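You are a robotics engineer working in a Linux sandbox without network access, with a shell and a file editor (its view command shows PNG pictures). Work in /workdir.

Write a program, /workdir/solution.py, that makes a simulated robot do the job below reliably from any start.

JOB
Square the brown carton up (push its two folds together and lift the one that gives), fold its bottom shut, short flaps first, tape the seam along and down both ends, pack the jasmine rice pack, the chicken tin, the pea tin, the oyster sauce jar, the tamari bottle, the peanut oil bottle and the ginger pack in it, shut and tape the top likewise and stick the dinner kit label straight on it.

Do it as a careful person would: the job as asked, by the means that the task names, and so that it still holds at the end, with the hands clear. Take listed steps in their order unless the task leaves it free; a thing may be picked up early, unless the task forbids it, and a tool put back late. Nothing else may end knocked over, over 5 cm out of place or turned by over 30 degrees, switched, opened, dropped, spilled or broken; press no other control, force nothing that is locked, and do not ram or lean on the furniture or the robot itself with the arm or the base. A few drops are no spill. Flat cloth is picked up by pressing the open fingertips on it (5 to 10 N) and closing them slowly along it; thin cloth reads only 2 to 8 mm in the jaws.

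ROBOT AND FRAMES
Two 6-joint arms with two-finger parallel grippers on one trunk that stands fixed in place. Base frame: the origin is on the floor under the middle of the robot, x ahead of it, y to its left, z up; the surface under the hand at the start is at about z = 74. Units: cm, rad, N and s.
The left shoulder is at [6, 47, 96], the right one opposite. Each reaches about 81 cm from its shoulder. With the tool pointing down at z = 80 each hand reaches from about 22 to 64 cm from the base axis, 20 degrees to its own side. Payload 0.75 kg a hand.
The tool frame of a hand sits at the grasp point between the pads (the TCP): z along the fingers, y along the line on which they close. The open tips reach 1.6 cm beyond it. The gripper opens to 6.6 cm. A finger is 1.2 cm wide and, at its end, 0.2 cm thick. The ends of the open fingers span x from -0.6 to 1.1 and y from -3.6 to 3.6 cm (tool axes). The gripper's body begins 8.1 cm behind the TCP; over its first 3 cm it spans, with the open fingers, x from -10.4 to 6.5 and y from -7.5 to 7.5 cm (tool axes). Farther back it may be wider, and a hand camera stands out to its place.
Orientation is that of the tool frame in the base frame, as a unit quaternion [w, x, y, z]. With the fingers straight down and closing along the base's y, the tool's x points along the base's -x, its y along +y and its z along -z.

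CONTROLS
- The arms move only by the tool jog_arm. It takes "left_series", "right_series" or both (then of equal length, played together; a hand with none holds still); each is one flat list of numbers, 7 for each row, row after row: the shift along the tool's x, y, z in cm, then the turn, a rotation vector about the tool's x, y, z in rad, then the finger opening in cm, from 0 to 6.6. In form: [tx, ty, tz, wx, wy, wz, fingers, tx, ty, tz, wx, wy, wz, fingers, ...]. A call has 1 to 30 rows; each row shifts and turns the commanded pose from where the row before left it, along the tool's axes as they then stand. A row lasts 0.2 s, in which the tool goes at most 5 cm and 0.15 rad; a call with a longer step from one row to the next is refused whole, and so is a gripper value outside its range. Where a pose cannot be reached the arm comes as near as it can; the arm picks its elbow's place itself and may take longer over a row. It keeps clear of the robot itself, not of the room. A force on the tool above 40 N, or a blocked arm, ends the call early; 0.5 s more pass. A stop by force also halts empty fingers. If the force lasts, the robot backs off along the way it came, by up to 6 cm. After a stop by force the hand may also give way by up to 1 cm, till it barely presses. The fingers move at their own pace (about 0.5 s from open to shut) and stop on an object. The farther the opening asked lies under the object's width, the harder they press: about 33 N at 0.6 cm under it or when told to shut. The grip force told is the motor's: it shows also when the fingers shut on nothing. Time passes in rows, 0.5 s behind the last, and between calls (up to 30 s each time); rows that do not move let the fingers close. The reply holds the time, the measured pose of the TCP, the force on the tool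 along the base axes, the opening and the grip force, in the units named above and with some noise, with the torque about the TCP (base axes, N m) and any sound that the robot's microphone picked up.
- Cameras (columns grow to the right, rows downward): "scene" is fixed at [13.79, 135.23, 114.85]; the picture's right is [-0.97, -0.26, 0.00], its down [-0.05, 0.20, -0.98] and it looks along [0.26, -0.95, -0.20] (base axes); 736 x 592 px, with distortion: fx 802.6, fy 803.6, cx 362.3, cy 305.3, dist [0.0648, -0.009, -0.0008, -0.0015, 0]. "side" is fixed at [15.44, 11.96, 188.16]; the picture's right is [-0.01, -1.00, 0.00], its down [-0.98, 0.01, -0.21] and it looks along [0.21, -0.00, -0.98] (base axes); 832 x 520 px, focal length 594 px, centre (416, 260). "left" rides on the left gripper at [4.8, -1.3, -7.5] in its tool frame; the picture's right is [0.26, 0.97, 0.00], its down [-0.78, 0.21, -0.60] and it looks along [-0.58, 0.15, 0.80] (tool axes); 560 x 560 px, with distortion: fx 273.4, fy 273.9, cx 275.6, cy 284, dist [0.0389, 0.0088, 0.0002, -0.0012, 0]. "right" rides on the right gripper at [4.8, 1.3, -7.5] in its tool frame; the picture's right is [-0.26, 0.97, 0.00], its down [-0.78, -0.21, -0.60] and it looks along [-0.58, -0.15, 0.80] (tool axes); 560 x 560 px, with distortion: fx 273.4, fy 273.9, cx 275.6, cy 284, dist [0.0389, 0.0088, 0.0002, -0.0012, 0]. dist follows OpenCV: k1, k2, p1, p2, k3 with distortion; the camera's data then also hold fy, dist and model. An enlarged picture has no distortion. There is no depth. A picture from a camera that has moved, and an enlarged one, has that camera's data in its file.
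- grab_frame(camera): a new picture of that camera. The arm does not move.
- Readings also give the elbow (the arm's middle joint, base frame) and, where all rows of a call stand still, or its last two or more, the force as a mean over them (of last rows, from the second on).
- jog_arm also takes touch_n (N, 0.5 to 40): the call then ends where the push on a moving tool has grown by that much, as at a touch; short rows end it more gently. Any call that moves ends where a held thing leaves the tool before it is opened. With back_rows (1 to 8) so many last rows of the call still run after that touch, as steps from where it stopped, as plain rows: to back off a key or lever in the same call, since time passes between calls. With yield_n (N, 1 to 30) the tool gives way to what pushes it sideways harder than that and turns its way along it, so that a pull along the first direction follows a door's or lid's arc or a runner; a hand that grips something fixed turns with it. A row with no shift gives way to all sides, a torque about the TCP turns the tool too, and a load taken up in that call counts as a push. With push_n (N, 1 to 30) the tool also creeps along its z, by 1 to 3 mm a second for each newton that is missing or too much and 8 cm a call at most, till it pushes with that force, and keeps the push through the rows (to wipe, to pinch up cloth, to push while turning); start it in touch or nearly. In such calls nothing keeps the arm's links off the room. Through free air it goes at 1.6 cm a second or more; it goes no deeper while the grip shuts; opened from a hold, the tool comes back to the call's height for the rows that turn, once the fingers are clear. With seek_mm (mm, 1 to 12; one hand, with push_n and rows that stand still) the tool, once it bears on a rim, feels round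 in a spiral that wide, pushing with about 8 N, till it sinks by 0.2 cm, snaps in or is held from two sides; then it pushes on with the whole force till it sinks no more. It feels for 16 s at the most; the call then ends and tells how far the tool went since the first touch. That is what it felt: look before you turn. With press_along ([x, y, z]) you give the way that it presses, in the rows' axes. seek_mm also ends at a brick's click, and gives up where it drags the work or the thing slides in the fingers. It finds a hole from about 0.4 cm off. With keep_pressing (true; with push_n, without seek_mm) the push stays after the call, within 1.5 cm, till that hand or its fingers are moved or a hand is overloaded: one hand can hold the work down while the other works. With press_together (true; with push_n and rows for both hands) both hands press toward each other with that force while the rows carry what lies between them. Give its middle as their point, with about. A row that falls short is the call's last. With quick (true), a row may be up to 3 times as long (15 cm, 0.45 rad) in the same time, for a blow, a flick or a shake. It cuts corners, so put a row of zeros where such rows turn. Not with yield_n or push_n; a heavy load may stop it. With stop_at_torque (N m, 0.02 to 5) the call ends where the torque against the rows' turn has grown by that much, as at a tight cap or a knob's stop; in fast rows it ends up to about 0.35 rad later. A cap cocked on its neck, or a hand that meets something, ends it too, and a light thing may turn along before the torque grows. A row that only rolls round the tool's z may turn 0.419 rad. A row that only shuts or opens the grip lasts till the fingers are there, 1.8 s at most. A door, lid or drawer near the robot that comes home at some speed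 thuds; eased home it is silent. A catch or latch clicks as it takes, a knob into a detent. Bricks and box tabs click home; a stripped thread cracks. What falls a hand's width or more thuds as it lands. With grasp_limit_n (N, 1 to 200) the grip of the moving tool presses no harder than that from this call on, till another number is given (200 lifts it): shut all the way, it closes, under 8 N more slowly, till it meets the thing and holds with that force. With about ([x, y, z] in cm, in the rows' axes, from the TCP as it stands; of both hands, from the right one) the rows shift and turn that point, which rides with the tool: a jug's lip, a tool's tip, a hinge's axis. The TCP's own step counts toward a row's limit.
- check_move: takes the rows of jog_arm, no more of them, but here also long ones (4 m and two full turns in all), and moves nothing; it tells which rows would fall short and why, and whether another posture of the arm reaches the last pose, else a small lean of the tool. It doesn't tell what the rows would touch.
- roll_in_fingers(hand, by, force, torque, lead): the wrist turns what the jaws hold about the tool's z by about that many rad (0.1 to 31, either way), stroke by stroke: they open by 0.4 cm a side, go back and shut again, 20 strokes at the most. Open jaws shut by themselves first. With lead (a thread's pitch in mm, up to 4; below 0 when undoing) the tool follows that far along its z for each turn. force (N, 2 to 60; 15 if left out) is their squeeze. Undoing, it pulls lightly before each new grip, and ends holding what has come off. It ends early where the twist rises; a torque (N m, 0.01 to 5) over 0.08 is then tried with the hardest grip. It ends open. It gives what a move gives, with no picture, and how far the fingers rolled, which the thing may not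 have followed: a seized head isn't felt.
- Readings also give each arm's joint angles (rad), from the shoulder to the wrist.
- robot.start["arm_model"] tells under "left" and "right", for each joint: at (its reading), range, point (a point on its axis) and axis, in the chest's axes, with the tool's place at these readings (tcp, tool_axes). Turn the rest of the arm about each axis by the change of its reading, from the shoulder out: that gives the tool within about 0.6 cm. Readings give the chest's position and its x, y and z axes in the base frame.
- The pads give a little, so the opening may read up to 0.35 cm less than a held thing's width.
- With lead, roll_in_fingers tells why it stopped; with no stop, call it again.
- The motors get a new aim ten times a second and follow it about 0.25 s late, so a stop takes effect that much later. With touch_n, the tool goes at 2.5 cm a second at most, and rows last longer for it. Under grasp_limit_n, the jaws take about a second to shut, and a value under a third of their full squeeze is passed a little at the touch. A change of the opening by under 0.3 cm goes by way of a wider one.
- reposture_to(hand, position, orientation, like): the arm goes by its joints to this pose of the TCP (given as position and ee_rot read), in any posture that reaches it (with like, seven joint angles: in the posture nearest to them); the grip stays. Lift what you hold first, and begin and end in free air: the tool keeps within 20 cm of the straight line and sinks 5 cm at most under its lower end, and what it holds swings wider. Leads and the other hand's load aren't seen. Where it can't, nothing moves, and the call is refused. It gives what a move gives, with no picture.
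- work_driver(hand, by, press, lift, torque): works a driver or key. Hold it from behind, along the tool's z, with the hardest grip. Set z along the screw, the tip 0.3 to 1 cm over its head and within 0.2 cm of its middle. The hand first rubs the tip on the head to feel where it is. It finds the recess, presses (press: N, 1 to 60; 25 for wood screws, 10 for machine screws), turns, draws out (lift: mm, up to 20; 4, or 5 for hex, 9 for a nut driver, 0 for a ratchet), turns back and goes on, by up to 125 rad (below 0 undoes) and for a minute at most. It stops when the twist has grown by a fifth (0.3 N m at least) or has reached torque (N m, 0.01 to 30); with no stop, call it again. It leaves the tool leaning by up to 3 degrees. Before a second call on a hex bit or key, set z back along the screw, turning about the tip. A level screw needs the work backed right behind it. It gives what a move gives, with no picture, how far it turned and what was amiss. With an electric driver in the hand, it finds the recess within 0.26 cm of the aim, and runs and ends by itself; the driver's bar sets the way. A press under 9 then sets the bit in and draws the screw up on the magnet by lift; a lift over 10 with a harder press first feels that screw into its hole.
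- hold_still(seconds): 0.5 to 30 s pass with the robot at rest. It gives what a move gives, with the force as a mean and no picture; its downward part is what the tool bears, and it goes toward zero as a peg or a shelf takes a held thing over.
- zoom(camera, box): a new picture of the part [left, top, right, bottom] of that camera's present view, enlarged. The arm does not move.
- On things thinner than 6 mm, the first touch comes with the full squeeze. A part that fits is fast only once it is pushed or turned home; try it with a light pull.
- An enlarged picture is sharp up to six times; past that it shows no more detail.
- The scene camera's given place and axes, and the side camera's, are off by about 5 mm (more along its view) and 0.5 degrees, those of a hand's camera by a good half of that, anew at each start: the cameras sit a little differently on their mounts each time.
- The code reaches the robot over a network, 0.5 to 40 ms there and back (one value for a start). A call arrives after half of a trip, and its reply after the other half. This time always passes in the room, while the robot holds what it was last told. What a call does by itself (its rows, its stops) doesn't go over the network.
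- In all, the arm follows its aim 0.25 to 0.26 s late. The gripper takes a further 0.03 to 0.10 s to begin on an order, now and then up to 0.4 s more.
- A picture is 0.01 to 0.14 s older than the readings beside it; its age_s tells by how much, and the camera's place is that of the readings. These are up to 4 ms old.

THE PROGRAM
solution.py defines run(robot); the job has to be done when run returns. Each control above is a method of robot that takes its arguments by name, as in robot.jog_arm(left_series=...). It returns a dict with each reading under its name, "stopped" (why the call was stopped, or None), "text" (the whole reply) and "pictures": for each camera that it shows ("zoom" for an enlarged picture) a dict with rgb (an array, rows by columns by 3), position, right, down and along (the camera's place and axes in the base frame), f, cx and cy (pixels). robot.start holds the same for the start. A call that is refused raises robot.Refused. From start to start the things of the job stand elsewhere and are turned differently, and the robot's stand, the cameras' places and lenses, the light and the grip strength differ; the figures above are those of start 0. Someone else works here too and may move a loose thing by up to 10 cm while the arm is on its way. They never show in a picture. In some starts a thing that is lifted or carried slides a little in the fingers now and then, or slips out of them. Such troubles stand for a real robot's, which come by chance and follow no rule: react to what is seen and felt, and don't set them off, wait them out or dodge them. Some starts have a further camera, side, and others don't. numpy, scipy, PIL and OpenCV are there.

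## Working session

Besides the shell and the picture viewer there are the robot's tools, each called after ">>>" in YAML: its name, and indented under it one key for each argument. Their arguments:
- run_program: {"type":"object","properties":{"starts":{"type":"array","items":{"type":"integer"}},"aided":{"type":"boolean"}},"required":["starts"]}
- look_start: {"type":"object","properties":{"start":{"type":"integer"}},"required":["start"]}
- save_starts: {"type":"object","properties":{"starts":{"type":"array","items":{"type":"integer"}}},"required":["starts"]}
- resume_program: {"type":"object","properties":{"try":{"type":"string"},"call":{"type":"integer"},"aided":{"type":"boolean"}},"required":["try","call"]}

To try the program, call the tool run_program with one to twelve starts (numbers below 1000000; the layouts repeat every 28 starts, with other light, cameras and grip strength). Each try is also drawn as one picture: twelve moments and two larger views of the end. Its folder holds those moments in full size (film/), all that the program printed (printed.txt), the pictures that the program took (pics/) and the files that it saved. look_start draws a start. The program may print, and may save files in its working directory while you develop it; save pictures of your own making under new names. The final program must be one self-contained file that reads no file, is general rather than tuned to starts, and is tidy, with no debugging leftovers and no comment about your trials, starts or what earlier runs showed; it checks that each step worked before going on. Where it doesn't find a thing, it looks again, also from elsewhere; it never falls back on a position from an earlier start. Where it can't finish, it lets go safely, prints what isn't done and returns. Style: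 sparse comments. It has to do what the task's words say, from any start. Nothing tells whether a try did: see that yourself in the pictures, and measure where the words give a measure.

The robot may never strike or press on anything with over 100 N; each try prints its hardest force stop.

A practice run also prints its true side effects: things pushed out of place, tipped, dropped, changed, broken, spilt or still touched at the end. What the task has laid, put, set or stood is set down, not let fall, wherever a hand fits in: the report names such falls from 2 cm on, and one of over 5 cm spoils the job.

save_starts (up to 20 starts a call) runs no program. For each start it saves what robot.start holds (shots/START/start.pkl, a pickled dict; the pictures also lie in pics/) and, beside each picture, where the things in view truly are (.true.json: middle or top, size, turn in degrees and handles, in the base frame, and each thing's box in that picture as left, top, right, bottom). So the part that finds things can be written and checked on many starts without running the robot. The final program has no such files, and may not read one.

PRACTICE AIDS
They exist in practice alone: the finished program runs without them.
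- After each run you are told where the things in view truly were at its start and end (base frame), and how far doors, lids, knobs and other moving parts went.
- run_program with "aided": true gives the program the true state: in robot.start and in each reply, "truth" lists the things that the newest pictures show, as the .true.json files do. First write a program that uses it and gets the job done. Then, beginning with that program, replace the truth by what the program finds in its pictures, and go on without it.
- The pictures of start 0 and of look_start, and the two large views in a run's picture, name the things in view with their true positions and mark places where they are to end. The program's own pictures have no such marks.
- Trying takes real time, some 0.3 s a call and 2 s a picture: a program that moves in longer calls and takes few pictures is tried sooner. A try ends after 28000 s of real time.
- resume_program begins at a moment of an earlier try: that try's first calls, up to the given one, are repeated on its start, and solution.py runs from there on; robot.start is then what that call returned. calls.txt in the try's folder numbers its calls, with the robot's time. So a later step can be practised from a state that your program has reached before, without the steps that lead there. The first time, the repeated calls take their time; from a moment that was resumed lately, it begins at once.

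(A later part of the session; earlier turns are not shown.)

```bash
cd /workdir && ls src src_083 2>&1 | head -30 && cat src/h_tape.py
```

```text
ls: cannot access 'src_083': No such file or directory
src:
a_kin.py
b_shapes.py
c_motion.py
d_vision.py
e_cell.py
f_groceries.py
g_carton.py
h_tape.py
i_run.py
# ---- Tape and label ----

GUN_GRASP = pose((-3.3, -1.7, 2.7), aim(-Z, X))
ROLLER = shift(14.1, -5, 2.9)
PRESSES = ((6, 0), (7.5, 0.6), (8, -0.7))


def approach(cell, arm, thing, way):
    """Brings a hand to the head of a way that depends on a thing's frame, and sees that the thing is still there."""
    for _ in tries(4, f'the {thing.name} does not stay in its place'):
        arm.grip = OPEN
        arm.reach(*way(thing.frame))
        if cell.sight(thing, arm) < 2:
            arm.reach(*way(thing.frame))
            return way(thing.frame)


def gun_way(frame):
    """The way down to the gun's handle, and up by way of the gun's edge, where its weight cannot twist it."""
    edge = frame @ shift(14.1, -6.25, 0.3)
    yaw = min(0, bearing(edge[:3, 3] - SHOULDER['right']) - bearing(frame[:3, 0]) - 25)
    way = [frame @ shift(x, -z / 6, z) @ GUN_GRASP @ turn(X, 11 + z / 2) for x, z in ((3, 20), (-1.2, 5), (-1.2, 0), (0, 0))]
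    way += [edge @ shift(0, 0, 30 * max(0, t - 0.75)) @ turn(Z, yaw * t * t) @ turn(X, 90 * t) @ shift(0, 1.25, 0)
            @ turn(Z, -40 * t * t) @ shift(-14.1, 5, -0.3) @ GUN_GRASP for t in np.linspace(0.125, 1, 8)]
    return way + [shift(0, 0, 17) @ way[-1]]


def gauge_gun(cell, fresh=False):
    """Measures where the roller is over the seam, as the left hand sees it; a gun freshly taken may have slid."""
    def gun(values):
        return arm.at @ nudge(values[:6]) @ arm.hold

    def rated(slid):
        values, support, _ = fit([picture], lambda v: cell.carton.parts() + tape_shape(gun(v)), slid * np.eye(12)[0],
                                 spread + (0.5, 0.5, 0.5, 2, 2, 2), (24, 12, 6, 3, 1.5), lambda _, v: place @ nudge(v[6:]))
        return support + likeness([picture], tape_shape(np.eye(4)), [gun(values)], 1500)[0] - abs(slid) / 40, values

    arm, picture = cell.right, cell.picture(cell.left)
    picture.hiding, place = [], picture.place
    spread = (0.7, 0.7, 0.7, 3, 5, 4) if fresh else (0.5, 0.3, 0.4, 2, 5, 1.5)
    rating, values = max(map(rated, (-3, -1.5, 0, 1.5, 3) if fresh else [0]), key=lambda result: result[0])
    if rating > 0.8:
        arm.hold = nudge(values[:6]) @ arm.hold
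    arm.point, arm.width = (arm.hold @ ROLLER)[:3, 3], arm.gap


def take_gun(cell):
    arm, gun = cell.right, cell.gun
    for _ in tries(3, 'the fingers miss the tape gun'):
        before, way = gun.frame, approach(cell, arm, gun, gun_way)
        if cell.gun_rest is None or apart(before, gun.frame)[0] > 4:
            cell.gun_rest = gun.frame
        arm.grip = 4.5
        arm.move(*way[1:3], speed=12)
        arm.correct()
        arm.grip = 3.2
        arm.move(way[3], speed=3)
        if arm.clasp(2.2):
            break
        arm.fingers(4.5)
        arm.move(*way[2::-1], speed=8)
    gun.frame = arm.goal @ inv(GUN_GRASP)
    arm.carry(gun, 2)
    arm.move(*way[4:-1], speed=8)
    arm.weight = 3.2
    arm.move(way[-1])


def return_gun(cell):
    arm = cell.right
    way = gun_way(cell.gun_rest)[::-1]
    if arm.room([arm.goal, *way], arm.q) <= 0:
        arm.reach(*way)
    arm.move(*way[:2], speed=15)
    arm.weight = 2
    arm.move(*way[2:-4], speed=8)
    arm.carry()
    cell.gun.frame = cell.gun_rest
    arm.grip = 4.5
    arm.move(way[-3], speed=2)
    arm.move(*way[-2:])


def find_gun(cell):
    """Looks for the gun if it has slipped out of the fingers; True if it then lies off its place."""
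    if not cell.gun.lost:
        return False
    cell.right.slide(0, 0, 6, speed=8)
    cell.find(cell.gun, [cell.right])
    return np.dot(apart(cell.gun.frame, cell.gun_rest), (1, 8)) > 4


def retrieve_gun(cell):
    """Brings a gun that has slipped back to its place, if it can be reached."""
    for _ in range(3):
        if find_gun(cell) and cell.right.entry(gun_way(cell.gun.frame))[0] > 0:
            with contextlib.suppress(Slip):
                take_gun(cell)
                return_gun(cell)


class Stroke:
    """Guides the gun's roller by steps of (x, z, angle, aside) in the frame of the carton's top."""

    def __init__(self, cell):
        self.cell, self.arm, self.top = cell, cell.right, cell.carton.top

    def hand(self, x, z, angle, aside=0):
        roller = pose((x, aside - np.interp(x, (7, 12), (0.1, 0.4)), z), np.column_stack([-Z, X, -Y]))
        return self.top @ roller @ turn(Z, angle) @ inv(self.arm.hold @ ROLLER)

    def swing(self, *steps, speed=8):
        self.arm.move(*[self.hand(*step) for step in steps], speed=speed)
        self.arm.correct()

    def roll(self, push, *steps):
        """Rolls under a push, with the hand turned on as far as the gun pries it open; returns how often the tape was heard."""
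        arm, push = self.arm, self.top[:3, :3] @ push
        if not arm.push.any():
            self.cell.heard = ''
        for share, step in ([] if arm.push.any() else [(0.4, steps[0]), (0.75, steps[0])]) + [(1, step) for step in steps]:
            T, pried = self.hand(*step), np.interp(arm.gap - arm.width, (0.02, 0.06, 0.2, 0.6), (0, 4, 8.5, 20))
            arm.move(T @ turn(Z, pried * np.sign(arm.moment(T, push) @ T[:3, 2])), speed=4, push=share * push)
            arm.correct(0.6)
        return self.cell.heard.split('snap')[-1].count('rip')

    def up_far_wall(self):
        def free(angle):
            T = self.hand(14, -3.5, angle)
            leaflet = Part(shift(cell.front + 44, cell.edge, TABLE) @ turn(Y, 28), (0, -72, 0), (20, 0, 40))
            parts = hand_parts(T, self.arm.gap) + gun_shape(T @ self.arm.hold)
            return stretch('right', T) < 50 and clearance(parts, cell.feeder.parts() + FURNITURE + [leaflet]) > 1

        cell = self.cell
        self.swing((9, 4, 0), speed=15)
        gauge_gun(cell, fresh=True)
        angle = next(filter(free, range(-62, -32, 3)), -32)
        for force, aside in PRESSES:
            self.swing((9, 4, 0))
            gauge_gun(cell)
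            self.swing((14.5, 3.5, angle), (14.5, -2.8, angle, aside))
            stuck = self.roll(-force * X, *[(12.4, z, angle, aside) for z in (-3.2, -2.3, -1.4, -0.4)]) > 1
            self.swing((14.5, 0, angle), (14.5, 3.5, angle), speed=5)
            if stuck:
                return

    def onto_top(self):
        """Sets the roller on the far end of the seam; False if it keeps sliding off the edge."""
        for x in (9.8, 8.5, 7):
            self.swing((9.5, 4, 0))
            gauge_gun(self.cell)
            self.swing((x, 2.4, 4))
            self.roll(-7.5 * Z, (x, 1.3, 4))
            if apply(inv(self.top) @ self.arm.at, self.arm.point)[2] > -0.5:
                return True
            self.swing((13, 3, 0))
        return False

    def down_near_wall(self):
        def step(x, z, aside):
            return x, z, next((a for a in range(72, 54, -2) if self.hand(x, z, a)[2, 3] > 93.5), 54), aside

        self.swing((-10.5, 3, 6), (-14.5, 2.5, 25), speed=5)
        for force, aside in PRESSES:
            self.swing(step(-14.5, -1.2, aside))
            if self.roll(force * X, *[step(-12.4, z, aside) for z in (-1.2, -2.3, -3.4, -4.5)]):
                break
        self.swing((-14, -4.5, 50), (-16, -4.5, 30), (-17, -4.5, 15), (-18, 5, 15), speed=6)


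def run_gun(cell, mending):
    """Rolls the tape up the far wall, along the seam and down the near wall, while the left hand steadies the carton."""
    stroke, left = Stroke(cell), cell.left
    for _ in tries(3, 'the tape does not stick'):
        find_gun(cell)
        with contextlib.suppress(Slip):
            take_gun(cell)
            stroke.up_far_wall()
            if stroke.onto_top() and (stroke.roll(-7.5 * Z, *[(x, 1.3, 4) for x in (7, 3, -1)]) > 1 or mending):
                break
            stroke.swing((9, 6, 0))
            return_gun(cell)
    left.move(shift(0, 0, 3) @ left.goal, shift(-1, 14, 6) @ left.goal)
    steady = stroke.top @ tip((4, 5.5, 0.4), lean(45, 0.5 * X - Y), Y - 0.5 * X)
    stroke.roll(-7.5 * Z, (-5, 1.3, 6))
    left.reach(shift(2, 5, 3) @ steady, steady)
    left.move(shift(0, 0, 3) @ steady, steady, speed=7)
    left.move(steady, push=-10 * Z)
    with contextlib.suppress(Slip):
        stroke.roll(-7.5 * Z, (-8, 1.3, 6), (-10, 1.3, 6))
        stroke.down_near_wall()
        stroke.swing((-13, 6, 8, -4), (9, 6, 0, -4), speed=15)
        return_gun(cell)
    left.move(shift(0, 0, 3) @ left.goal, shift(0, 10, 6) @ left.goal)
    left.park()
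    retrieve_gun(cell)


def tape_shares(cell):
    """How much of the seam and of each end shows tape, which is deeper in colour than the card or else glares."""
    cell.measure(cell.right, 2, 1)
    top, shares = cell.carton.top, []
    strips = [[(x, 0, 0.3) for x in range(-10, 11)]] + [[(11.4 * s, 0, -z) for z in np.arange(0.8, 5, 0.5)] for s in (1, -1)]
    for strip, arm, facing in zip(strips, (cell.right, cell.right, cell.left), (Z, top[:3, 0], -top[:3, 0])):
        lines = apply(top, [np.array(strip) + y * Y for y in (-1.2, 1.2, -4.5, 4.5)])
        picture = cell.look(arm, np.vstack(lines), (24, 32), facing=facing)
        pixels = picture.project(lines)
        _, depth, light = np.moveaxis(picture.hsv(picture.pick(cv2.blur(picture.rgb, (3, 3)), pixels)), -1, 0)
        covered = (depth[:2].max(0) > depth[2:].mean(0) + 0.07) | (light[:2].max(0) > 1.12 * light[2:].max(0))
        seen = picture.pick(picture.clear, pixels).all(0)
        shares.append(covered[seen].sum() / max(1, seen.sum()))
    return shares


def tape(cell):
    for mending in range(3):
        if mending:
            cell.right.park()
            straddle_seam(cell)
            cell.measure(cell.right, 3, 1)
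        run_gun(cell, mending)
        seam, *ends = tape_shares(cell)
        if seam > 0.8 and min(ends) > 0.6:
            return
    require(seam > 0.6, 'the seam is not taped')
    print('Not done: the tape does not reach well down both ends.')


PEELING = ((-9.7, 16.5), (-8, 11), (-7.5, 7.5), (-2.6, 7.4), (-2.6, 9.9), (-3.1, 9.4), (-3.4, 9), (-5, 12.5), (-11, 21.5), (-12, 26.5))
LAYING = ((-5, 15), (-2, 8.5), (-1.7, 6.5), (-3.2, 4), (-3.8, 1.5), (-3.9, 0.6), (-3.6, 1), (-8, 1), (-11, 5))


def label_way(frame, steps, tilt, skew, side):
    return [frame @ tip((x, 0, z), lean(tilt, X) + skew * Y, side * Y) for x, z in steps]


def peel_label(cell, middle):
    """Takes the label off its feeder by the free end; returns the way to lay it round a middle."""
    def freedom(grip):
        ways = label_way(feeder.frame, PEELING, 50, *grip), label_way(middle, LAYING, 55, *grip)
        bends = [q[4] for way in ways for T in way for q in postures(arm.side, T)[:1]]
        return min(0.17, *bends, *[arm.entry(way)[0] for way in ways])

    def on_feeder():
        return fit([cell.picture(arm)], lambda v: feeder_shape(feeder.frame @ spot(*v))[:2], [0] * 4, (1, 1, 0.7, 5), (12, 5, 2, 1.2))

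    arm, feeder = cell.right, cell.feeder
    grip = max(itertools.product((0, 0.25), (-1, 1)), key=freedom)
    for _ in tries(3, 'the label does not come off its feeder'):
        way = approach(cell, arm, feeder, lambda frame: label_way(frame, PEELING, 50, *grip))
        arm.move(way[1])
        way = label_way(feeder.frame @ spot(*on_feeder()[0]), PEELING, 50, *grip)
        for T, gap in zip(way[2:], (4.4, 4.4, 4.4, 2, 0)):
            arm.grip = gap
            arm.move(T, speed=4)
            arm.correct(0.6)
        arm.move(*way[7:9], speed=5)
        if on_feeder()[1] < 0.5:
            arm.move(way[9])
            return label_way(middle, LAYING, 55, *grip)


def label(cell):
    def pressing(x, z):
        return middle @ tip((x, 0, z), lean(40, 0.3 * X - Y), -X)

    def press(x):
        left.move(pressing(x, 2), pressing(x, 0.5), speed=8)
        left.move(pressing(x, 0), speed=2, push=-6 * Z)

    left, right = cell.arms
    middle = cell.carton.top @ shift(0, -4, 0.1)
    left.park()
    way = peel_label(cell, middle)
    right.reach(*way)
    right.move(way[1])
    right.correct()
    right.move(*way[2:5], speed=4)
    left.grip = 0
    left.reach(shift(0, 4, 0) @ pressing(3, 7), pressing(3, 0))
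    press(3)
    right.move(way[5], speed=3)
    right.grip = 1.2
    right.move(way[6], speed=2)
    right.move(*way[7:], speed=3)
    right.park()
    left.move(pressing(3, 2), speed=6)
    for x in (0, -2.5, -5, 5):
        press(x)
        left.move(pressing(x, 2), speed=6)
    picture = cell.look(left, apply(middle, [(x, y, 0) for x in (-7, 7) for y in (-5, 5)]), (24, 30))
    frame, support = max((refine([picture], label_shape, middle @ shift(x, 0, 0), (24, 12, 5, 2)) for x in (-3, 0, 3)), key=lambda r: r[1])
    left.park()
    require(support > 0.3 and apart(frame, middle)[1] < 0.17, 'the label does not lie straight on the carton')
```

```bash
cd /workdir && cat src/e_cell.py
```

```text
# ---- Looking ----

# Likely sizes of the joints' offsets, of their give under weight and of the camera mount's errors.
ERROR_SPREAD = [1, 1, 1, 2, 2, 4] + [1e-3, 0.1, 0.2, 0.5, 0.5, 1e-3] + [0.3] * 6
OVERVIEW = (((40, 36, 120), (62, 34)), ((24, 38, 116), (34, 36)), ((30, 20, 118), (42, 14)), ((42, 22, 114), (64, 14)))
FOUND = 0.1


def gaze(arm, eye, target, camera):
    return pose(eye, aim(target - eye, camera) @ rot(0.25 * Y)) @ pose(-MOUNT[arm.side][:3, 3])


def step_at(profile):
    """The index at which a profile rises from low to high."""
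    return np.argmin(np.cumsum(profile - np.mean(np.quantile(profile, (0.03, 0.8)))))


class Cell(Hands):
    """The robot with what it knows of the table."""

    def __init__(self, robot):
        super().__init__(robot)
        *self.groceries, self.gun, self.feeder = self.things = [Thing(name) for name in SHAPES]
        self.carton, self.unseen = None, [UNSEEN]
        self.front, self.edge = 18, 66
        self.bed = self.bottom_site = self.top_site = self.gun_rest = None

    def loose(self, *without):
        return [part for thing in self.things + [self.carton] if thing and thing not in without for part in thing.parts()]

    def obstacles(self, arm):
        return super().obstacles(arm) + OUTSKIRTS + self.unseen + self.loose(arm.held)

    def picture(self, arm):
        self.wait(0.5)
        other = self.other(arm)
        data = self.robot.grab_frame(camera=arm.side)['pictures'][arm.side]
        return Picture(data, arm, arm_parts(other.side, other.q, other.gap))

    def viewpoints(self, arm, target, distances):
        for azimuth, tilt, roll, distance in itertools.product(range(0, 360, 30), (8, 25, 40, 55), range(10, 360, 45), distances):
            T = gaze(arm, target - distance * lean(tilt, heading(azimuth)), target, heading(roll))
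            for q in postures(arm.side, T)[:1]:
                if ease(q) > 0.2 and q[4] > 0.35 and abs(q[3]) < 1.4 and abs(q[5]) < 2.2 and abs(q[0]) < 1.4:
                    yield q

    def look(self, arm, points, distances=(28, 36, 44), unlike=(), screen=(), facing=Z):
        """Takes a picture from where the points are well seen past a screen, and from a new side."""
        def merit(q):
            place = chain(arm.side, q)[0] @ MOUNT[arm.side]
            eye, (x, y, z) = place[:3, 3], apply(inv(place), points).T
            seen = (np.abs(x) < 0.9 * z) & (np.abs(y + 0.4 * z) < 0.5 * z) & (cast(hiding, eye, unit(points - eye))[1] > norm(points - eye))
            novelty = min([0.6] + [norm(unit(eye - target) - unit(p.place[:3, 3] - target)) for p in unlike])
            return seen.mean() + novelty + min(0.6, unit(eye - target) @ facing) - 0.04 * np.abs(q - arm.q).sum() - 0.004 * norm(eye - target)

        target, obstacles = points.mean(0), self.obstacles(arm)
        hiding = self.other(arm).parts(self.other(arm).q) + list(screen)
        arm.grip = arm.grip if arm.held else OPEN
        for q in sorted(self.viewpoints(arm, target, distances), key=merit, reverse=True):
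            if clearance(arm.parts(q), obstacles) > 3:
                arm.travel(q)
                return self.picture(arm)
        raise Trouble(f'the {arm.side} hand gets no view of {target.round()}')

    def overview(self, arm):
        pictures = []
        for eye, (x, y) in OVERVIEW:
            eye = vec(*eye) * (1, arm.sign, 1)
            arm.travel(arm.solve(gaze(arm, eye, vec(x, y * arm.sign, TABLE), SHOULDER[arm.side] - eye)))
            pictures.append(self.picture(arm))
        arm.park()
        return pictures

    def tour(self, arm, target):
        """Pictures of a place from postures that differ as much as they can."""
        obstacles = self.obstacles(arm)
        options = np.array([q for q in self.viewpoints(arm, target, (36, 46)) if clearance(arm.parts(q), obstacles) > 3])
        require(len(options), f'the {arm.side} hand gets no view of the carton')
        chosen, pictures = [arm.q], []
        for _ in range(7):
            chosen.append(options[np.min([norm((options - q) * (2, 1.5, 1.5, 1, 1, 0.7)) for q in chosen], 0).argmax()])
        for q in sorted(chosen[1:], key=lambda q: q[5]):
            arm.travel(q)
            pictures.append(self.picture(arm))
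        arm.park()
        return pictures

    def calibrate(self):
        """Finds the flat carton, and the arms' errors from the way it looks from many postures."""
        def errors(arm, values):
            return values[:18] if arm is self.left else values[18:36]

        pictures = self.overview(self.left) + self.overview(self.right)
        bed, _ = search(pictures, lambda T: [Part(T, (-13.5, -27, 0), (13.5, 11, 1), 'brown')], range(-48, 49, 12),
                        lambda points: (np.abs(points[:, 0] - 42) < 13) & (np.abs(points[:, 1]) < 31))
        for arm in self.arms:
            pictures += self.tour(arm, apply(bed, (0, -8, 0)))
        values, support, _ = fit(pictures, lambda v: Carton.lying(*v[36:]).parts(), [0] * 36 + [*bed[:2, 3], bearing(bed[:3, 0])],
                                 2 * ERROR_SPREAD + [3, 3, 5], (48, 28, 16, 8, 4, 2, 1.2), lambda p, v: p.placed(errors(p.arm, v)))
        require(support > 0.6, 'the flat carton is not clearly seen')
        self.carton = Carton.lying(*values[36:])
        for arm in self.arms:
            arm.q = arm.q - arm.offset(arm.q) + arm.offset(arm.q, errors(arm, values))
            arm.errors = errors(arm, values)
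        for picture in pictures:
            picture.place = picture.placed(picture.arm.errors)
        return pictures

    def find_edges(self, pictures):
        xs, ys = np.arange(17, 45, 0.5), np.arange(70, 15, -0.5)
        rows = np.array([[(x, y, TABLE) for y in range(-44, 30, 2)] for x in xs])
        columns = np.array([[(x, y, TABLE) for x in range(33, 70)] for y in ys])
        self.front, self.edge = (line[step_at(np.quantile(colour_map(pictures, grid, ['white'], 0), 0.7, 1))]
                                 for line, grid in ((xs, rows), (ys, columns)))

    def locate(self, thing, pictures):
        def allowed(points):
            return (points[:, 0] > self.front) & (points[:, 1] < self.edge + 1)

        frame, quality = search(pictures, thing.shape, thing.yaws, allowed)
        for side in thing.sides if thing in self.groceries and thing.frame is not None else []:
            other, rating = search(pictures, lambda T: thing.shape(T @ side), thing.fallen_yaws, allowed)
            if 0.85 * rating > quality:
                frame, quality = other @ side, 0.85 * rating
        if quality > FOUND:
            thing.frame, thing.lost = frame, False
        return quality > FOUND

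    def find(self, thing, arms, pictures=()):
        """Looks for a thing where it last was, then all over the table."""
        pictures = list(pictures)
        places = [vec(x, y, TABLE + 3) for y in (48, 25, 0, -25, -45) for x in (62, 38)][::1 if thing in self.groceries else -1]
        for place in ([] if thing.frame is None else 2 * [thing.frame[:3, 3] + 3 * Z]) + 2 * places:
            arm = min(arms, key=lambda arm: norm(SHOULDER[arm.side] - place))
            if norm(SHOULDER[arm.side] - place) < 85:
                around = place + [9 * heading(a) for a in range(0, 360, 60)]
                pictures.append(self.look(arm, around, unlike=pictures, screen=self.carton.parts()))
                if len(pictures) > 1 and self.locate(thing, pictures):
                    return
        raise Trouble(f'the {thing.name} is not to be seen')

    def sight(self, thing, arm):
        """Checks a thing's place from where the hand is; returns how far off it was."""
        before = thing.frame
        frame, support = refine([self.picture(arm)], thing.shape, before, (12, 5, 2))
        if support < 0.27:
            self.find(thing, [arm])
            return np.inf
        thing.frame = frame
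        return np.dot(apart(before, frame), (1, 0 if thing.round and not thing.fallen else 5))

    def measure(self, arm, corner=2, flaps=6):
        """Measures the carton anew, given how far its corners and upper flaps may have turned."""
        def changed(v):
            if abs(carton.frame[2, 2]) < 0.5:
                return Carton.lying(*carton.bed[:2, 3] + v[:2], carton.yaw - 90 + v[2], carton.corner + v[3])
            return Carton(shift(*v[:2], 0) @ carton.frame @ turn(Z, v[2]), carton.corner + v[3], carton.upper + v[4:], carton.lower)

        carton, pictures, guess = self.carton, [], np.zeros(8)
        for _ in tries(3, 'the carton does not look as it should'):
            pictures.append(self.look(arm, changed(guess).outline(), (34, 42, 50), pictures))
            if len(pictures) > 1:
                shifts = [vec(x, y, a, *guess[3:]) for x in range(-12, 13, 2) for y in range(-12, 13, 2) for a in range(-30, 31, 10)]
                parts = [part.moved(inv(carton.frame)) for part in carton.parts()]
                guess = shifts[likeness(pictures, parts, [changed(v).frame for v in shifts], 300).argmax()]
            fits = [fit(pictures, lambda v: changed(v).parts(), guess - flatter * np.eye(8)[3], [2, 2, 6, corner] + 4 * [flaps], (14, 7, 3, 1.5))
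                    for flatter in np.arange(0, 3.6 * corner, 14)]
            values, support, _ = max(fits, key=lambda result: result[1])
            if support > 0.5:
                carton.become(changed(values))
                return pictures

    def flaps_down(self, pictures, flaps, others):
        """Whether some upper flaps look more like lying level than like standing at other angles."""
        def evidence(k, angle):
            _, support, count = fit(pictures, lambda v: Carton(c.frame, c.corner, np.where(np.arange(4) == k, v, c.upper), c.lower).parts(),
                                    [angle], [8], (8, 4, 2))
            return (support - 0.5) * count / len(pictures)

        def level():
            return all(evidence(k, angle) < evidence(k, 90) + (5, 11)[k % 2] for k in flaps for angle in others)

        c = self.carton
        if level():
            return True
        pictures.append(self.look(pictures[0].arm, c.outline(), (34, 42, 50), pictures))
        return level()


def survey(cell):
    for arm in cell.arms:
        arm.park()
    pictures = cell.calibrate()
    cell.find_edges(pictures)
    for thing in cell.things:
        if not cell.locate(thing, pictures):
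            cell.find(thing, cell.arms, pictures)
    cell.unseen = []
    choose_sites(cell)
```

```bash
cd /workdir && cp -r src src_083 && cat src/d_vision.py && cat dev/q1.py && cat dev/q2.py
```

```text
# ---- Pictures ----

MOUNT = {'left': pose((4.8, -1.3, -7.5), aim(vec(-0.577, 0.153, 0.802), vec(0.257, 0.966, 0))),
         'right': pose((4.8, 1.3, -7.5), aim(vec(-0.577, -0.153, 0.802), vec(-0.257, 0.966, 0)))}

# Ranges of hue, saturation and brightness, the last relative to the table's.
ANY = (-360, 360)
COLOURS = {'brown': ((22, 39), (0.25, 0.62), (0.25, 2.5)), 'amber': ((22, 34), (0.48, 1), (0.3, 2.5)),
           'yellow': ((36, 48), (0.45, 1), (0.3, 2.5)), 'rust': ((8, 18), (0.42, 1), (0.3, 2.5)),
           'red': ((-14, 7), (0.35, 1), (0.3, 2.5)), 'green': ((90, 150), (0.25, 1), (0.2, 2.5)),
           'blue': ((205, 232), (0.38, 1), (0.3, 2.5)), 'purple': ((260, 305), (0.25, 1), (0.25, 2.5)),
           'black': (ANY, (0, 0.35), (0.01, 0.38)), 'sauce': (ANY, (0, 0.7), (0.01, 0.42)),
           'metal': (ANY, (0, 0.22), (0.35, 9)), 'white': (ANY, (0, 0.18), (0.7, 9)),
           'tape': ((-10, 38), (0.22, 1), (0.05, 2.5))}


def nudge(six):
    return pose(six[:3], rot(np.radians(six[3:])))


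def match(hsv, colour):
    """How well each pixel fits a colour, from 0 to 1."""
    (h0, h1), (s0, s1), (v0, v1) = COLOURS[colour]
    h, s, v = np.moveaxis(hsv, -1, 0)
    hue = ((h1 - h0) / 2 - np.abs(wrap(h - (h0 + h1) / 2, 360))) / 4
    light = np.minimum(np.log((v + 1e-3) / v0), np.log(v1 / (v + 1e-3))) / 0.4
    return np.clip(1 + np.minimum(np.minimum(hue, light), np.minimum(s - s0, s1 - s) / 0.1), 0, 1)


class Picture:
    def __init__(self, data, arm, hiding=()):
        self.rgb = np.ascontiguousarray(data['rgb'])
        self.focal, self.centre = vec(data['f'], data.get('fy') or data['f']), vec(data['cx'], data['cy'])
        self.dist = np.zeros(5) if data.get('dist') is None else vec(*data['dist'])
        self.arm, self.reading, self.hiding = arm, arm.reading, list(hiding)
        self.place = self.placed(arm.errors)
        self.clear = self.beside_fingers(arm.gap)
        pixels = self.rgb[::6, ::6][self.clear[::6, ::6] > 0].astype(np.float32) + 1
        plain = pixels[pixels.min(1) / pixels.max(1) >= min(0.78, np.quantile(pixels.min(1) / pixels.max(1), 0.9))]
        order = np.argsort(plain.sum(1))
        self.white = plain[order[len(order) // 2:len(order) * 9 // 10]].mean(0)

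    def placed(self, errors):
        return chain(self.arm.side, self.reading + self.arm.offset(self.reading, errors))[0] @ MOUNT[self.arm.side] @ nudge(errors[12:])

    def beside_fingers(self, gap):
        clear = np.zeros(self.rgb.shape[:2], np.uint8)
        clear[2:-2, 2:-2] = 1
        finger = [(x, gap / 2 + y, z) for xs, thick, z in (((-0.5, 1), 0.3, 1.7), ((-2.2, 2.2), 2.5, -3.9), ((-2.8, 2.8), 2.5, -7))
                  for x in xs for y in (0, thick)]
        for s in (-1, 1):
            outline = self.project(np.array(finger) * (1, s, 1), MOUNT[self.arm.side])
            cv2.fillConvexPoly(clear, cv2.convexHull(outline.astype(np.int32)), 0)
            cv2.polylines(clear, [cv2.convexHull(outline.astype(np.int32))], True, 0, int(self.focal[0] / 12))
        return clear

    def project(self, points, place=None):
        c = apply(inv(self.place if place is None else place), points)
        depth = np.maximum(c[..., 2], 1e-3)
        x, y = np.clip(c[..., 0] / depth, -9, 9), np.clip(c[..., 1] / depth, -9, 9)
        k1, k2, p1, p2, _ = self.dist
        r = np.minimum(x * x + y * y, 2.5)
        gain = 1 + k1 * r + k2 * r * r
        bent = [x * gain + 2 * p1 * x * y + p2 * (r + 2 * x * x), y * gain + p1 * (r + 2 * y * y) + 2 * p2 * x * y]
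        return np.stack(bent, -1) * self.focal + self.centre

    def rays(self, pixels):
        K = np.array([[self.focal[0], 0, self.centre[0]], [0, self.focal[1], self.centre[1]], [0, 0, 1]])
        flat = cv2.undistortPoints(np.array(pixels, float).reshape(-1, 1, 2), K, self.dist)[:, 0]
        return unit(np.column_stack([flat, np.ones(len(flat))]) @ self.place[:3, :3].T)

    def pick(self, image, pixels):
        u, v = np.moveaxis(np.clip(np.rint(pixels).astype(int), 0, np.array(image.shape[1::-1]) - 1), -1, 0)
        return image[v, u]

    def hsv(self, colours):
        colours = np.asarray(colours, np.float32) / self.white
        return cv2.cvtColor(colours.reshape(-1, 1, 3), cv2.COLOR_RGB2HSV).reshape(colours.shape)

    def shows(self, colour):
        return match(self.hsv(cv2.blur(self.rgb, (2, 2))[::2, ::2]), colour)

    def sees(self, points, parts=()):
        """Which points lie in the picture with nothing in front of them."""
        eye = self.place[:3, 3]
        depth = cast(self.hiding + list(parts), eye, unit(points - eye))[1]
        return (self.pick(self.clear, self.project(points)) > 0) & (depth > norm(points - eye) - 0.2)


class Outline:
    """The visible edges of some parts in a picture, and how edge-like the picture is across each."""

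    def __init__(self, picture, parts, reach):
        self.picture = picture
        eye = picture.place[:3, 3]
        edges = [part.edges(eye, 1.5 if part.colour == 'brown' else 0.7) for part in parts]
        self.owner = np.concatenate([np.full(len(points), k) for k, (points, _) in enumerate(edges)])
        self.local, ahead = (np.vstack(a) for a in zip(*edges))
        points = self.points(parts)
        pixels = picture.project(points)
        along = unit(picture.project(self.points(parts, 0.01 * ahead)) - pixels)
        normal = along[:, ::-1] * (1, -1)
        behind = [cast(parts, eye, picture.rays(pixels + s * normal)) for s in (-2.5, 2.5)]
        flip = behind[0][1] > behind[1][1]
        normal[flip] *= -1
        colours = np.array([part.colour for part in parts] + [''])
        inner, outer = (colours[np.where(flip, behind[1 - k][0], behind[k][0])] for k in (0, 1))
        crease = (inner == outer) & (np.abs(behind[0][1] - behind[1][1]) < 2)
        keep = picture.sees(points + 0.15 * unit(eye - points), parts) & (inner != '') & ~crease
        self.owner, self.local, self.pixels, self.normal = self.owner[keep], self.local[keep], pixels[keep], normal[keep]
        self.steps = np.arange(-reach - 3, reach + 3.1, 0.5)
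        self.peaks = self.edginess(along[keep], inner[keep], (inner != outer)[keep]) if keep.any() else np.zeros((0, len(self.steps)))

    def points(self, parts, offset=0):
        frames, halves = np.array([p.frame for p in parts])[self.owner], np.array([p.half for p in parts])[self.owner]
        return np.einsum('nij,nj->ni', frames[:, :3, :3], (self.local + offset) * halves) + frames[:, :3, 3]

    def moved(self, parts, place=None):
        return ((self.picture.project(self.points(parts), place) - self.pixels) * self.normal).sum(1)

    def edginess(self, along, inner, distinct):
        picture = self.picture
        grid = self.pixels[:, None] + self.steps[:, None] * self.normal[:, None]
        rgb = np.mean([cv2.remap(picture.rgb, (grid + t * along[:, None]).astype(np.float32), None, cv2.INTER_LINEAR)
                       for t in (-1.5, 0, 1.5)], 0)
        rgb = cv2.GaussianBlur(rgb, (7, 1), 1.4)
        before, after = np.roll(rgb, 5, 1), np.roll(rgb, -5, 1)
        slope = (np.roll(rgb, -2, 1) - np.roll(rgb, 2, 1)) / picture.white
        strength = norm(slope - 0.6 * slope.mean(-1, keepdims=True))
        peaks = (strength > np.roll(strength, 1, 1)) & (strength >= np.roll(strength, -1, 1))
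        peaks = peaks * np.tanh(strength / (0.01 + 0.04 * ((before + after) / picture.white).mean(-1))) ** 2
        for colour in set(inner):
            rows = inner == colour
            peaks[rows] *= match(picture.hsv(before[rows]), colour)
            peaks[rows] *= 1 - 0.7 * distinct[rows, None] * match(picture.hsv(after[rows]), colour)
        peaks[:, :5] = peaks[:, -5:] = 0
        return peaks * picture.pick(picture.clear, grid)


def fit(pictures, build, guess, spread, blurs=(8, 3, 1.2), placing=None):
    """Adjusts the values that build a shape until its edges lie on those in the pictures.

    Returns the values, the share of edge points that found an edge, and how many there were.
    """
    guess, spread = vec(*guess), vec(*spread)
    scaled = np.zeros(len(guess))
    for blur, finer in zip(blurs, blurs[1:] + blurs[-1:]):
        values = guess + scaled * spread
        if placing:
            for picture in pictures:
                picture.place = placing(picture, values)
        outlines = [Outline(picture, build(values), round(2.5 * blur)) for picture in pictures]
        peaks, steps = np.vstack([o.peaks for o in outlines]), outlines[0].steps
        slopes = []
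        for other in values + 0.01 * np.diag(spread):
            parts = build(other)
            slopes.append(np.concatenate([o.moved(parts, placing and placing(o.picture, other)) for o in outlines]))
        J, change = 100 * np.array(slopes).T, np.zeros(len(guess))
        for width in np.geomspace(blur, finer, 10):
            pull = peaks * np.exp(-0.5 * ((steps - (J @ change)[:, None]) / width) ** 2)
            total = pull.sum(1)
            weighted = J.T * total / (total + 0.3) / (2 * width) ** 2
            change = np.linalg.solve(weighted @ J + np.eye(len(guess)), weighted @ (pull @ steps / (total + 1e-9)) - scaled)
        scaled += change
    return guess + scaled * spread, np.minimum(2 * total, 1).sum() / (len(total) + 5), len(total)


def likeness(pictures, parts, frames, count=150):
    """For each frame, how far the parts' colours fill their outline there and not its surroundings."""
    rng = np.random.default_rng(0)
    share = np.array([np.sort(part.half + 0.5)[1:].prod() for part in parts])
    chosen = [parts[k] for k in rng.choice(len(parts), count, p=share / share.sum())]
    cloud = np.array([apply(part.frame, rng.uniform(-1, 1, 3) * (1.2 * part.half + 0.8)) for part in chosen])
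    frames = np.array(frames)
    points = (cloud @ frames[:, :3, :3].swapaxes(1, 2) + frames[:, None, :3, 3]).reshape(-1, 3)
    colours = np.array([part.colour for part in parts] + [''])
    sums = np.zeros((4, len(points)))
    for picture in pictures:
        pixels = picture.project(points)
        seen = np.flatnonzero(picture.pick(picture.clear, pixels))
        if len(seen):
            eyes = np.einsum('fi,fij->fj', picture.place[:3, 3] - frames[:, :3, 3], frames[:, :3, :3])[seen // count]
            expected = colours[cast(parts, eyes, unit(cloud[seen % count] - eyes))[0]]
            hsv = picture.hsv(picture.pick(picture.rgb, pixels[seen]))
            fits = {colour: match(hsv, colour) for colour in set(colours) - {'', 'metal', 'white'}}
            sums[:, seen] += [sum(fits[c] * (expected == c) for c in fits), sum(expected == c for c in fits),
                              np.max(list(fits.values()), 0) * (expected == ''), expected == '']
    good, inside, stray, outside = sums.reshape(4, -1, count).sum(2)
    return good / (inside + count / 10) - (stray + count / 30) / (outside + count / 10) * 0.7


def table_grid(step):
    return np.array([(x, y, TABLE) for x in np.arange(18, 84, step) for y in np.arange(-66, 66, step)])


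def colour_map(pictures, points, colours, width=1):
    """The share of pixels in any of the colours around each point, as a mean over the pictures."""
    total, count = 0, 0.2
    for picture in pictures:
        pixels = picture.project(points)
        seen = picture.pick(picture.clear, pixels)
        size = max(1, round(width * picture.focal[0] / 80))
        image = cv2.blur(np.max([picture.shows(colour) for colour in colours], 0), (size, size))
        total, count = total + seen * picture.pick(image, pixels / 2), count + seen
    return total / count


def best_views(pictures, point, count=5):
    """The nearest pictures that show a point and what lies around it."""
    around = point + 3 * np.vstack([np.eye(3), -np.eye(3)])
    rated = [(p.sees(around).mean() ** 2 / norm(p.place[:3, 3] - point), p) for p in pictures]
    return [p for _, p in sorted(rated, key=lambda r: -r[0])[:count]]


def refine(pictures, shape, frame, blurs=(6, 2.5, 1.2)):
    """Fits a shape that lies on the table near a frame; returns its frame and how well it fits."""
    def moved(v):
        return spot(*frame[:3, 3] + v[:3], v[3]) @ pose(0, frame[:3, :3])

    values, support, _ = fit(pictures, lambda v: shape(moved(v)), np.zeros(4), (1.5, 1.5, 0.5, 15), blurs)
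    return moved(values * (1, 1, 0, 1)), support


def search(pictures, shape, yaws, allowed=lambda points: True):
    """Looks for a shape all over the table; returns its best frame and how well it fits."""
    parts = shape(np.eye(4))
    main = max(parts, key=lambda part: part.half.prod())
    size = main.half[:2].min()
    grid = table_grid(max(1, size / 4))
    colours = {part.colour for part in parts} - {'metal', 'white', 'sauce'}
    hint = np.prod([colour_map(pictures, grid + Z * main.frame[2, 3], [c], 2.5 * size) + 0.05 for c in colours], 0) * allowed(grid)
    cells = grid[np.argsort(-hint)[:min(300, 1200 // len(yaws))]]
    frames = [spot(*cell, yaw) @ pose(-main.frame[:3, 3] * (1, 1, 0)) for cell in cells for yaw in yaws]
    scores = likeness(pictures, parts, frames, 80)
    results = []
    while len(results) < 3:
        frame = frames[scores.argmax()]
        views = best_views(pictures, apply(frame, main.frame[:3, 3]))
        fitted, support = refine(views, shape, frame)
        results.append((fitted, support * likeness(views, parts, [fitted], 400)[0]))
        scores[[d < 3 and a < 0.4 for d, a in (apart(frame, other) for other in frames)]] = -9
    return max(results, key=lambda r: r[1])
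from vt import *
ims=[]
for run,n0 in (('083_start104',664),('080_start43',1005),('083_start100',690)):
    P=[p for p in pics(run) if p.n>=n0]
    Q=P[1:] if '104' in run else P[:4]
    fr,q=search(Q,gun_shape,range(0,360,15))
    print(run,[p.n for p in P][:6],fr[:2,3],bearing(fr[:3,0]),q,[ (p.truth['red tape gun']['centre'],p.truth['red tape gun']['yaw'],p.truth['red tape gun']['tilt']) for p in P if 'red tape gun' in p.truth][:1])
    c=load(sorted(glob.glob(f'/workdir/runs/{run.replace("080","079")}/m1.pk'))[0])[-1]; print('  rest',c.gun.frame[:2,3],bearing(c.gun.frame[:3,0]),'feeder',c.feeder.frame[:2,3],bearing(c.feeder.frame[:3,0]),c.front,c.edge)
    ims+=[small(draw(p,gun_shape(fr)),300) for p in (P+P)[:4]]
sheet(ims,4)
from vt import *
import re
rows=[]
for d in sorted(glob.glob('/workdir/runs/08[13]_start*')+glob.glob('/workdir/runs/079_start*')):
    try: c=load(d+'/m5.pk')[-1]
    except Exception: continue
    L=open(d+'/moves.txt').read().split('\n'); out=[]; cur=None; heard=''
    for l in L:
        if l.startswith('   --'): heard+=l; continue
        m=re.search(r'(up_far_wall|down_near_wall):\d+ roll.* g([\d.]+) R\(.*?\)(?:T\((.*?)\))?',l)
        if m:
            if cur is None: cur=[m.group(1)[0],0,'',None]
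            cur[1]=max(cur[1],float(m.group(2))); cur[2]+=heard; cur[3]=m.group(3) or cur[3]
        elif re.match(r'\d',l) and cur:
            out.append('%s%.1f/%d/%s'%(cur[0],cur[1],cur[2].split('snap')[-1].count('rip'),cur[3] and cur[3].split(',')[2])); cur=None
        if re.match(r'\d',l): heard=''
        if l.startswith('  tape'): out.append(re.sub(r'0\.|\.0| ','',l[l.find('['):]))
    rows.append((c.right.squeeze,d.split('start')[1],' '.join(out)))
for r in sorted(rows): print(*r)
```

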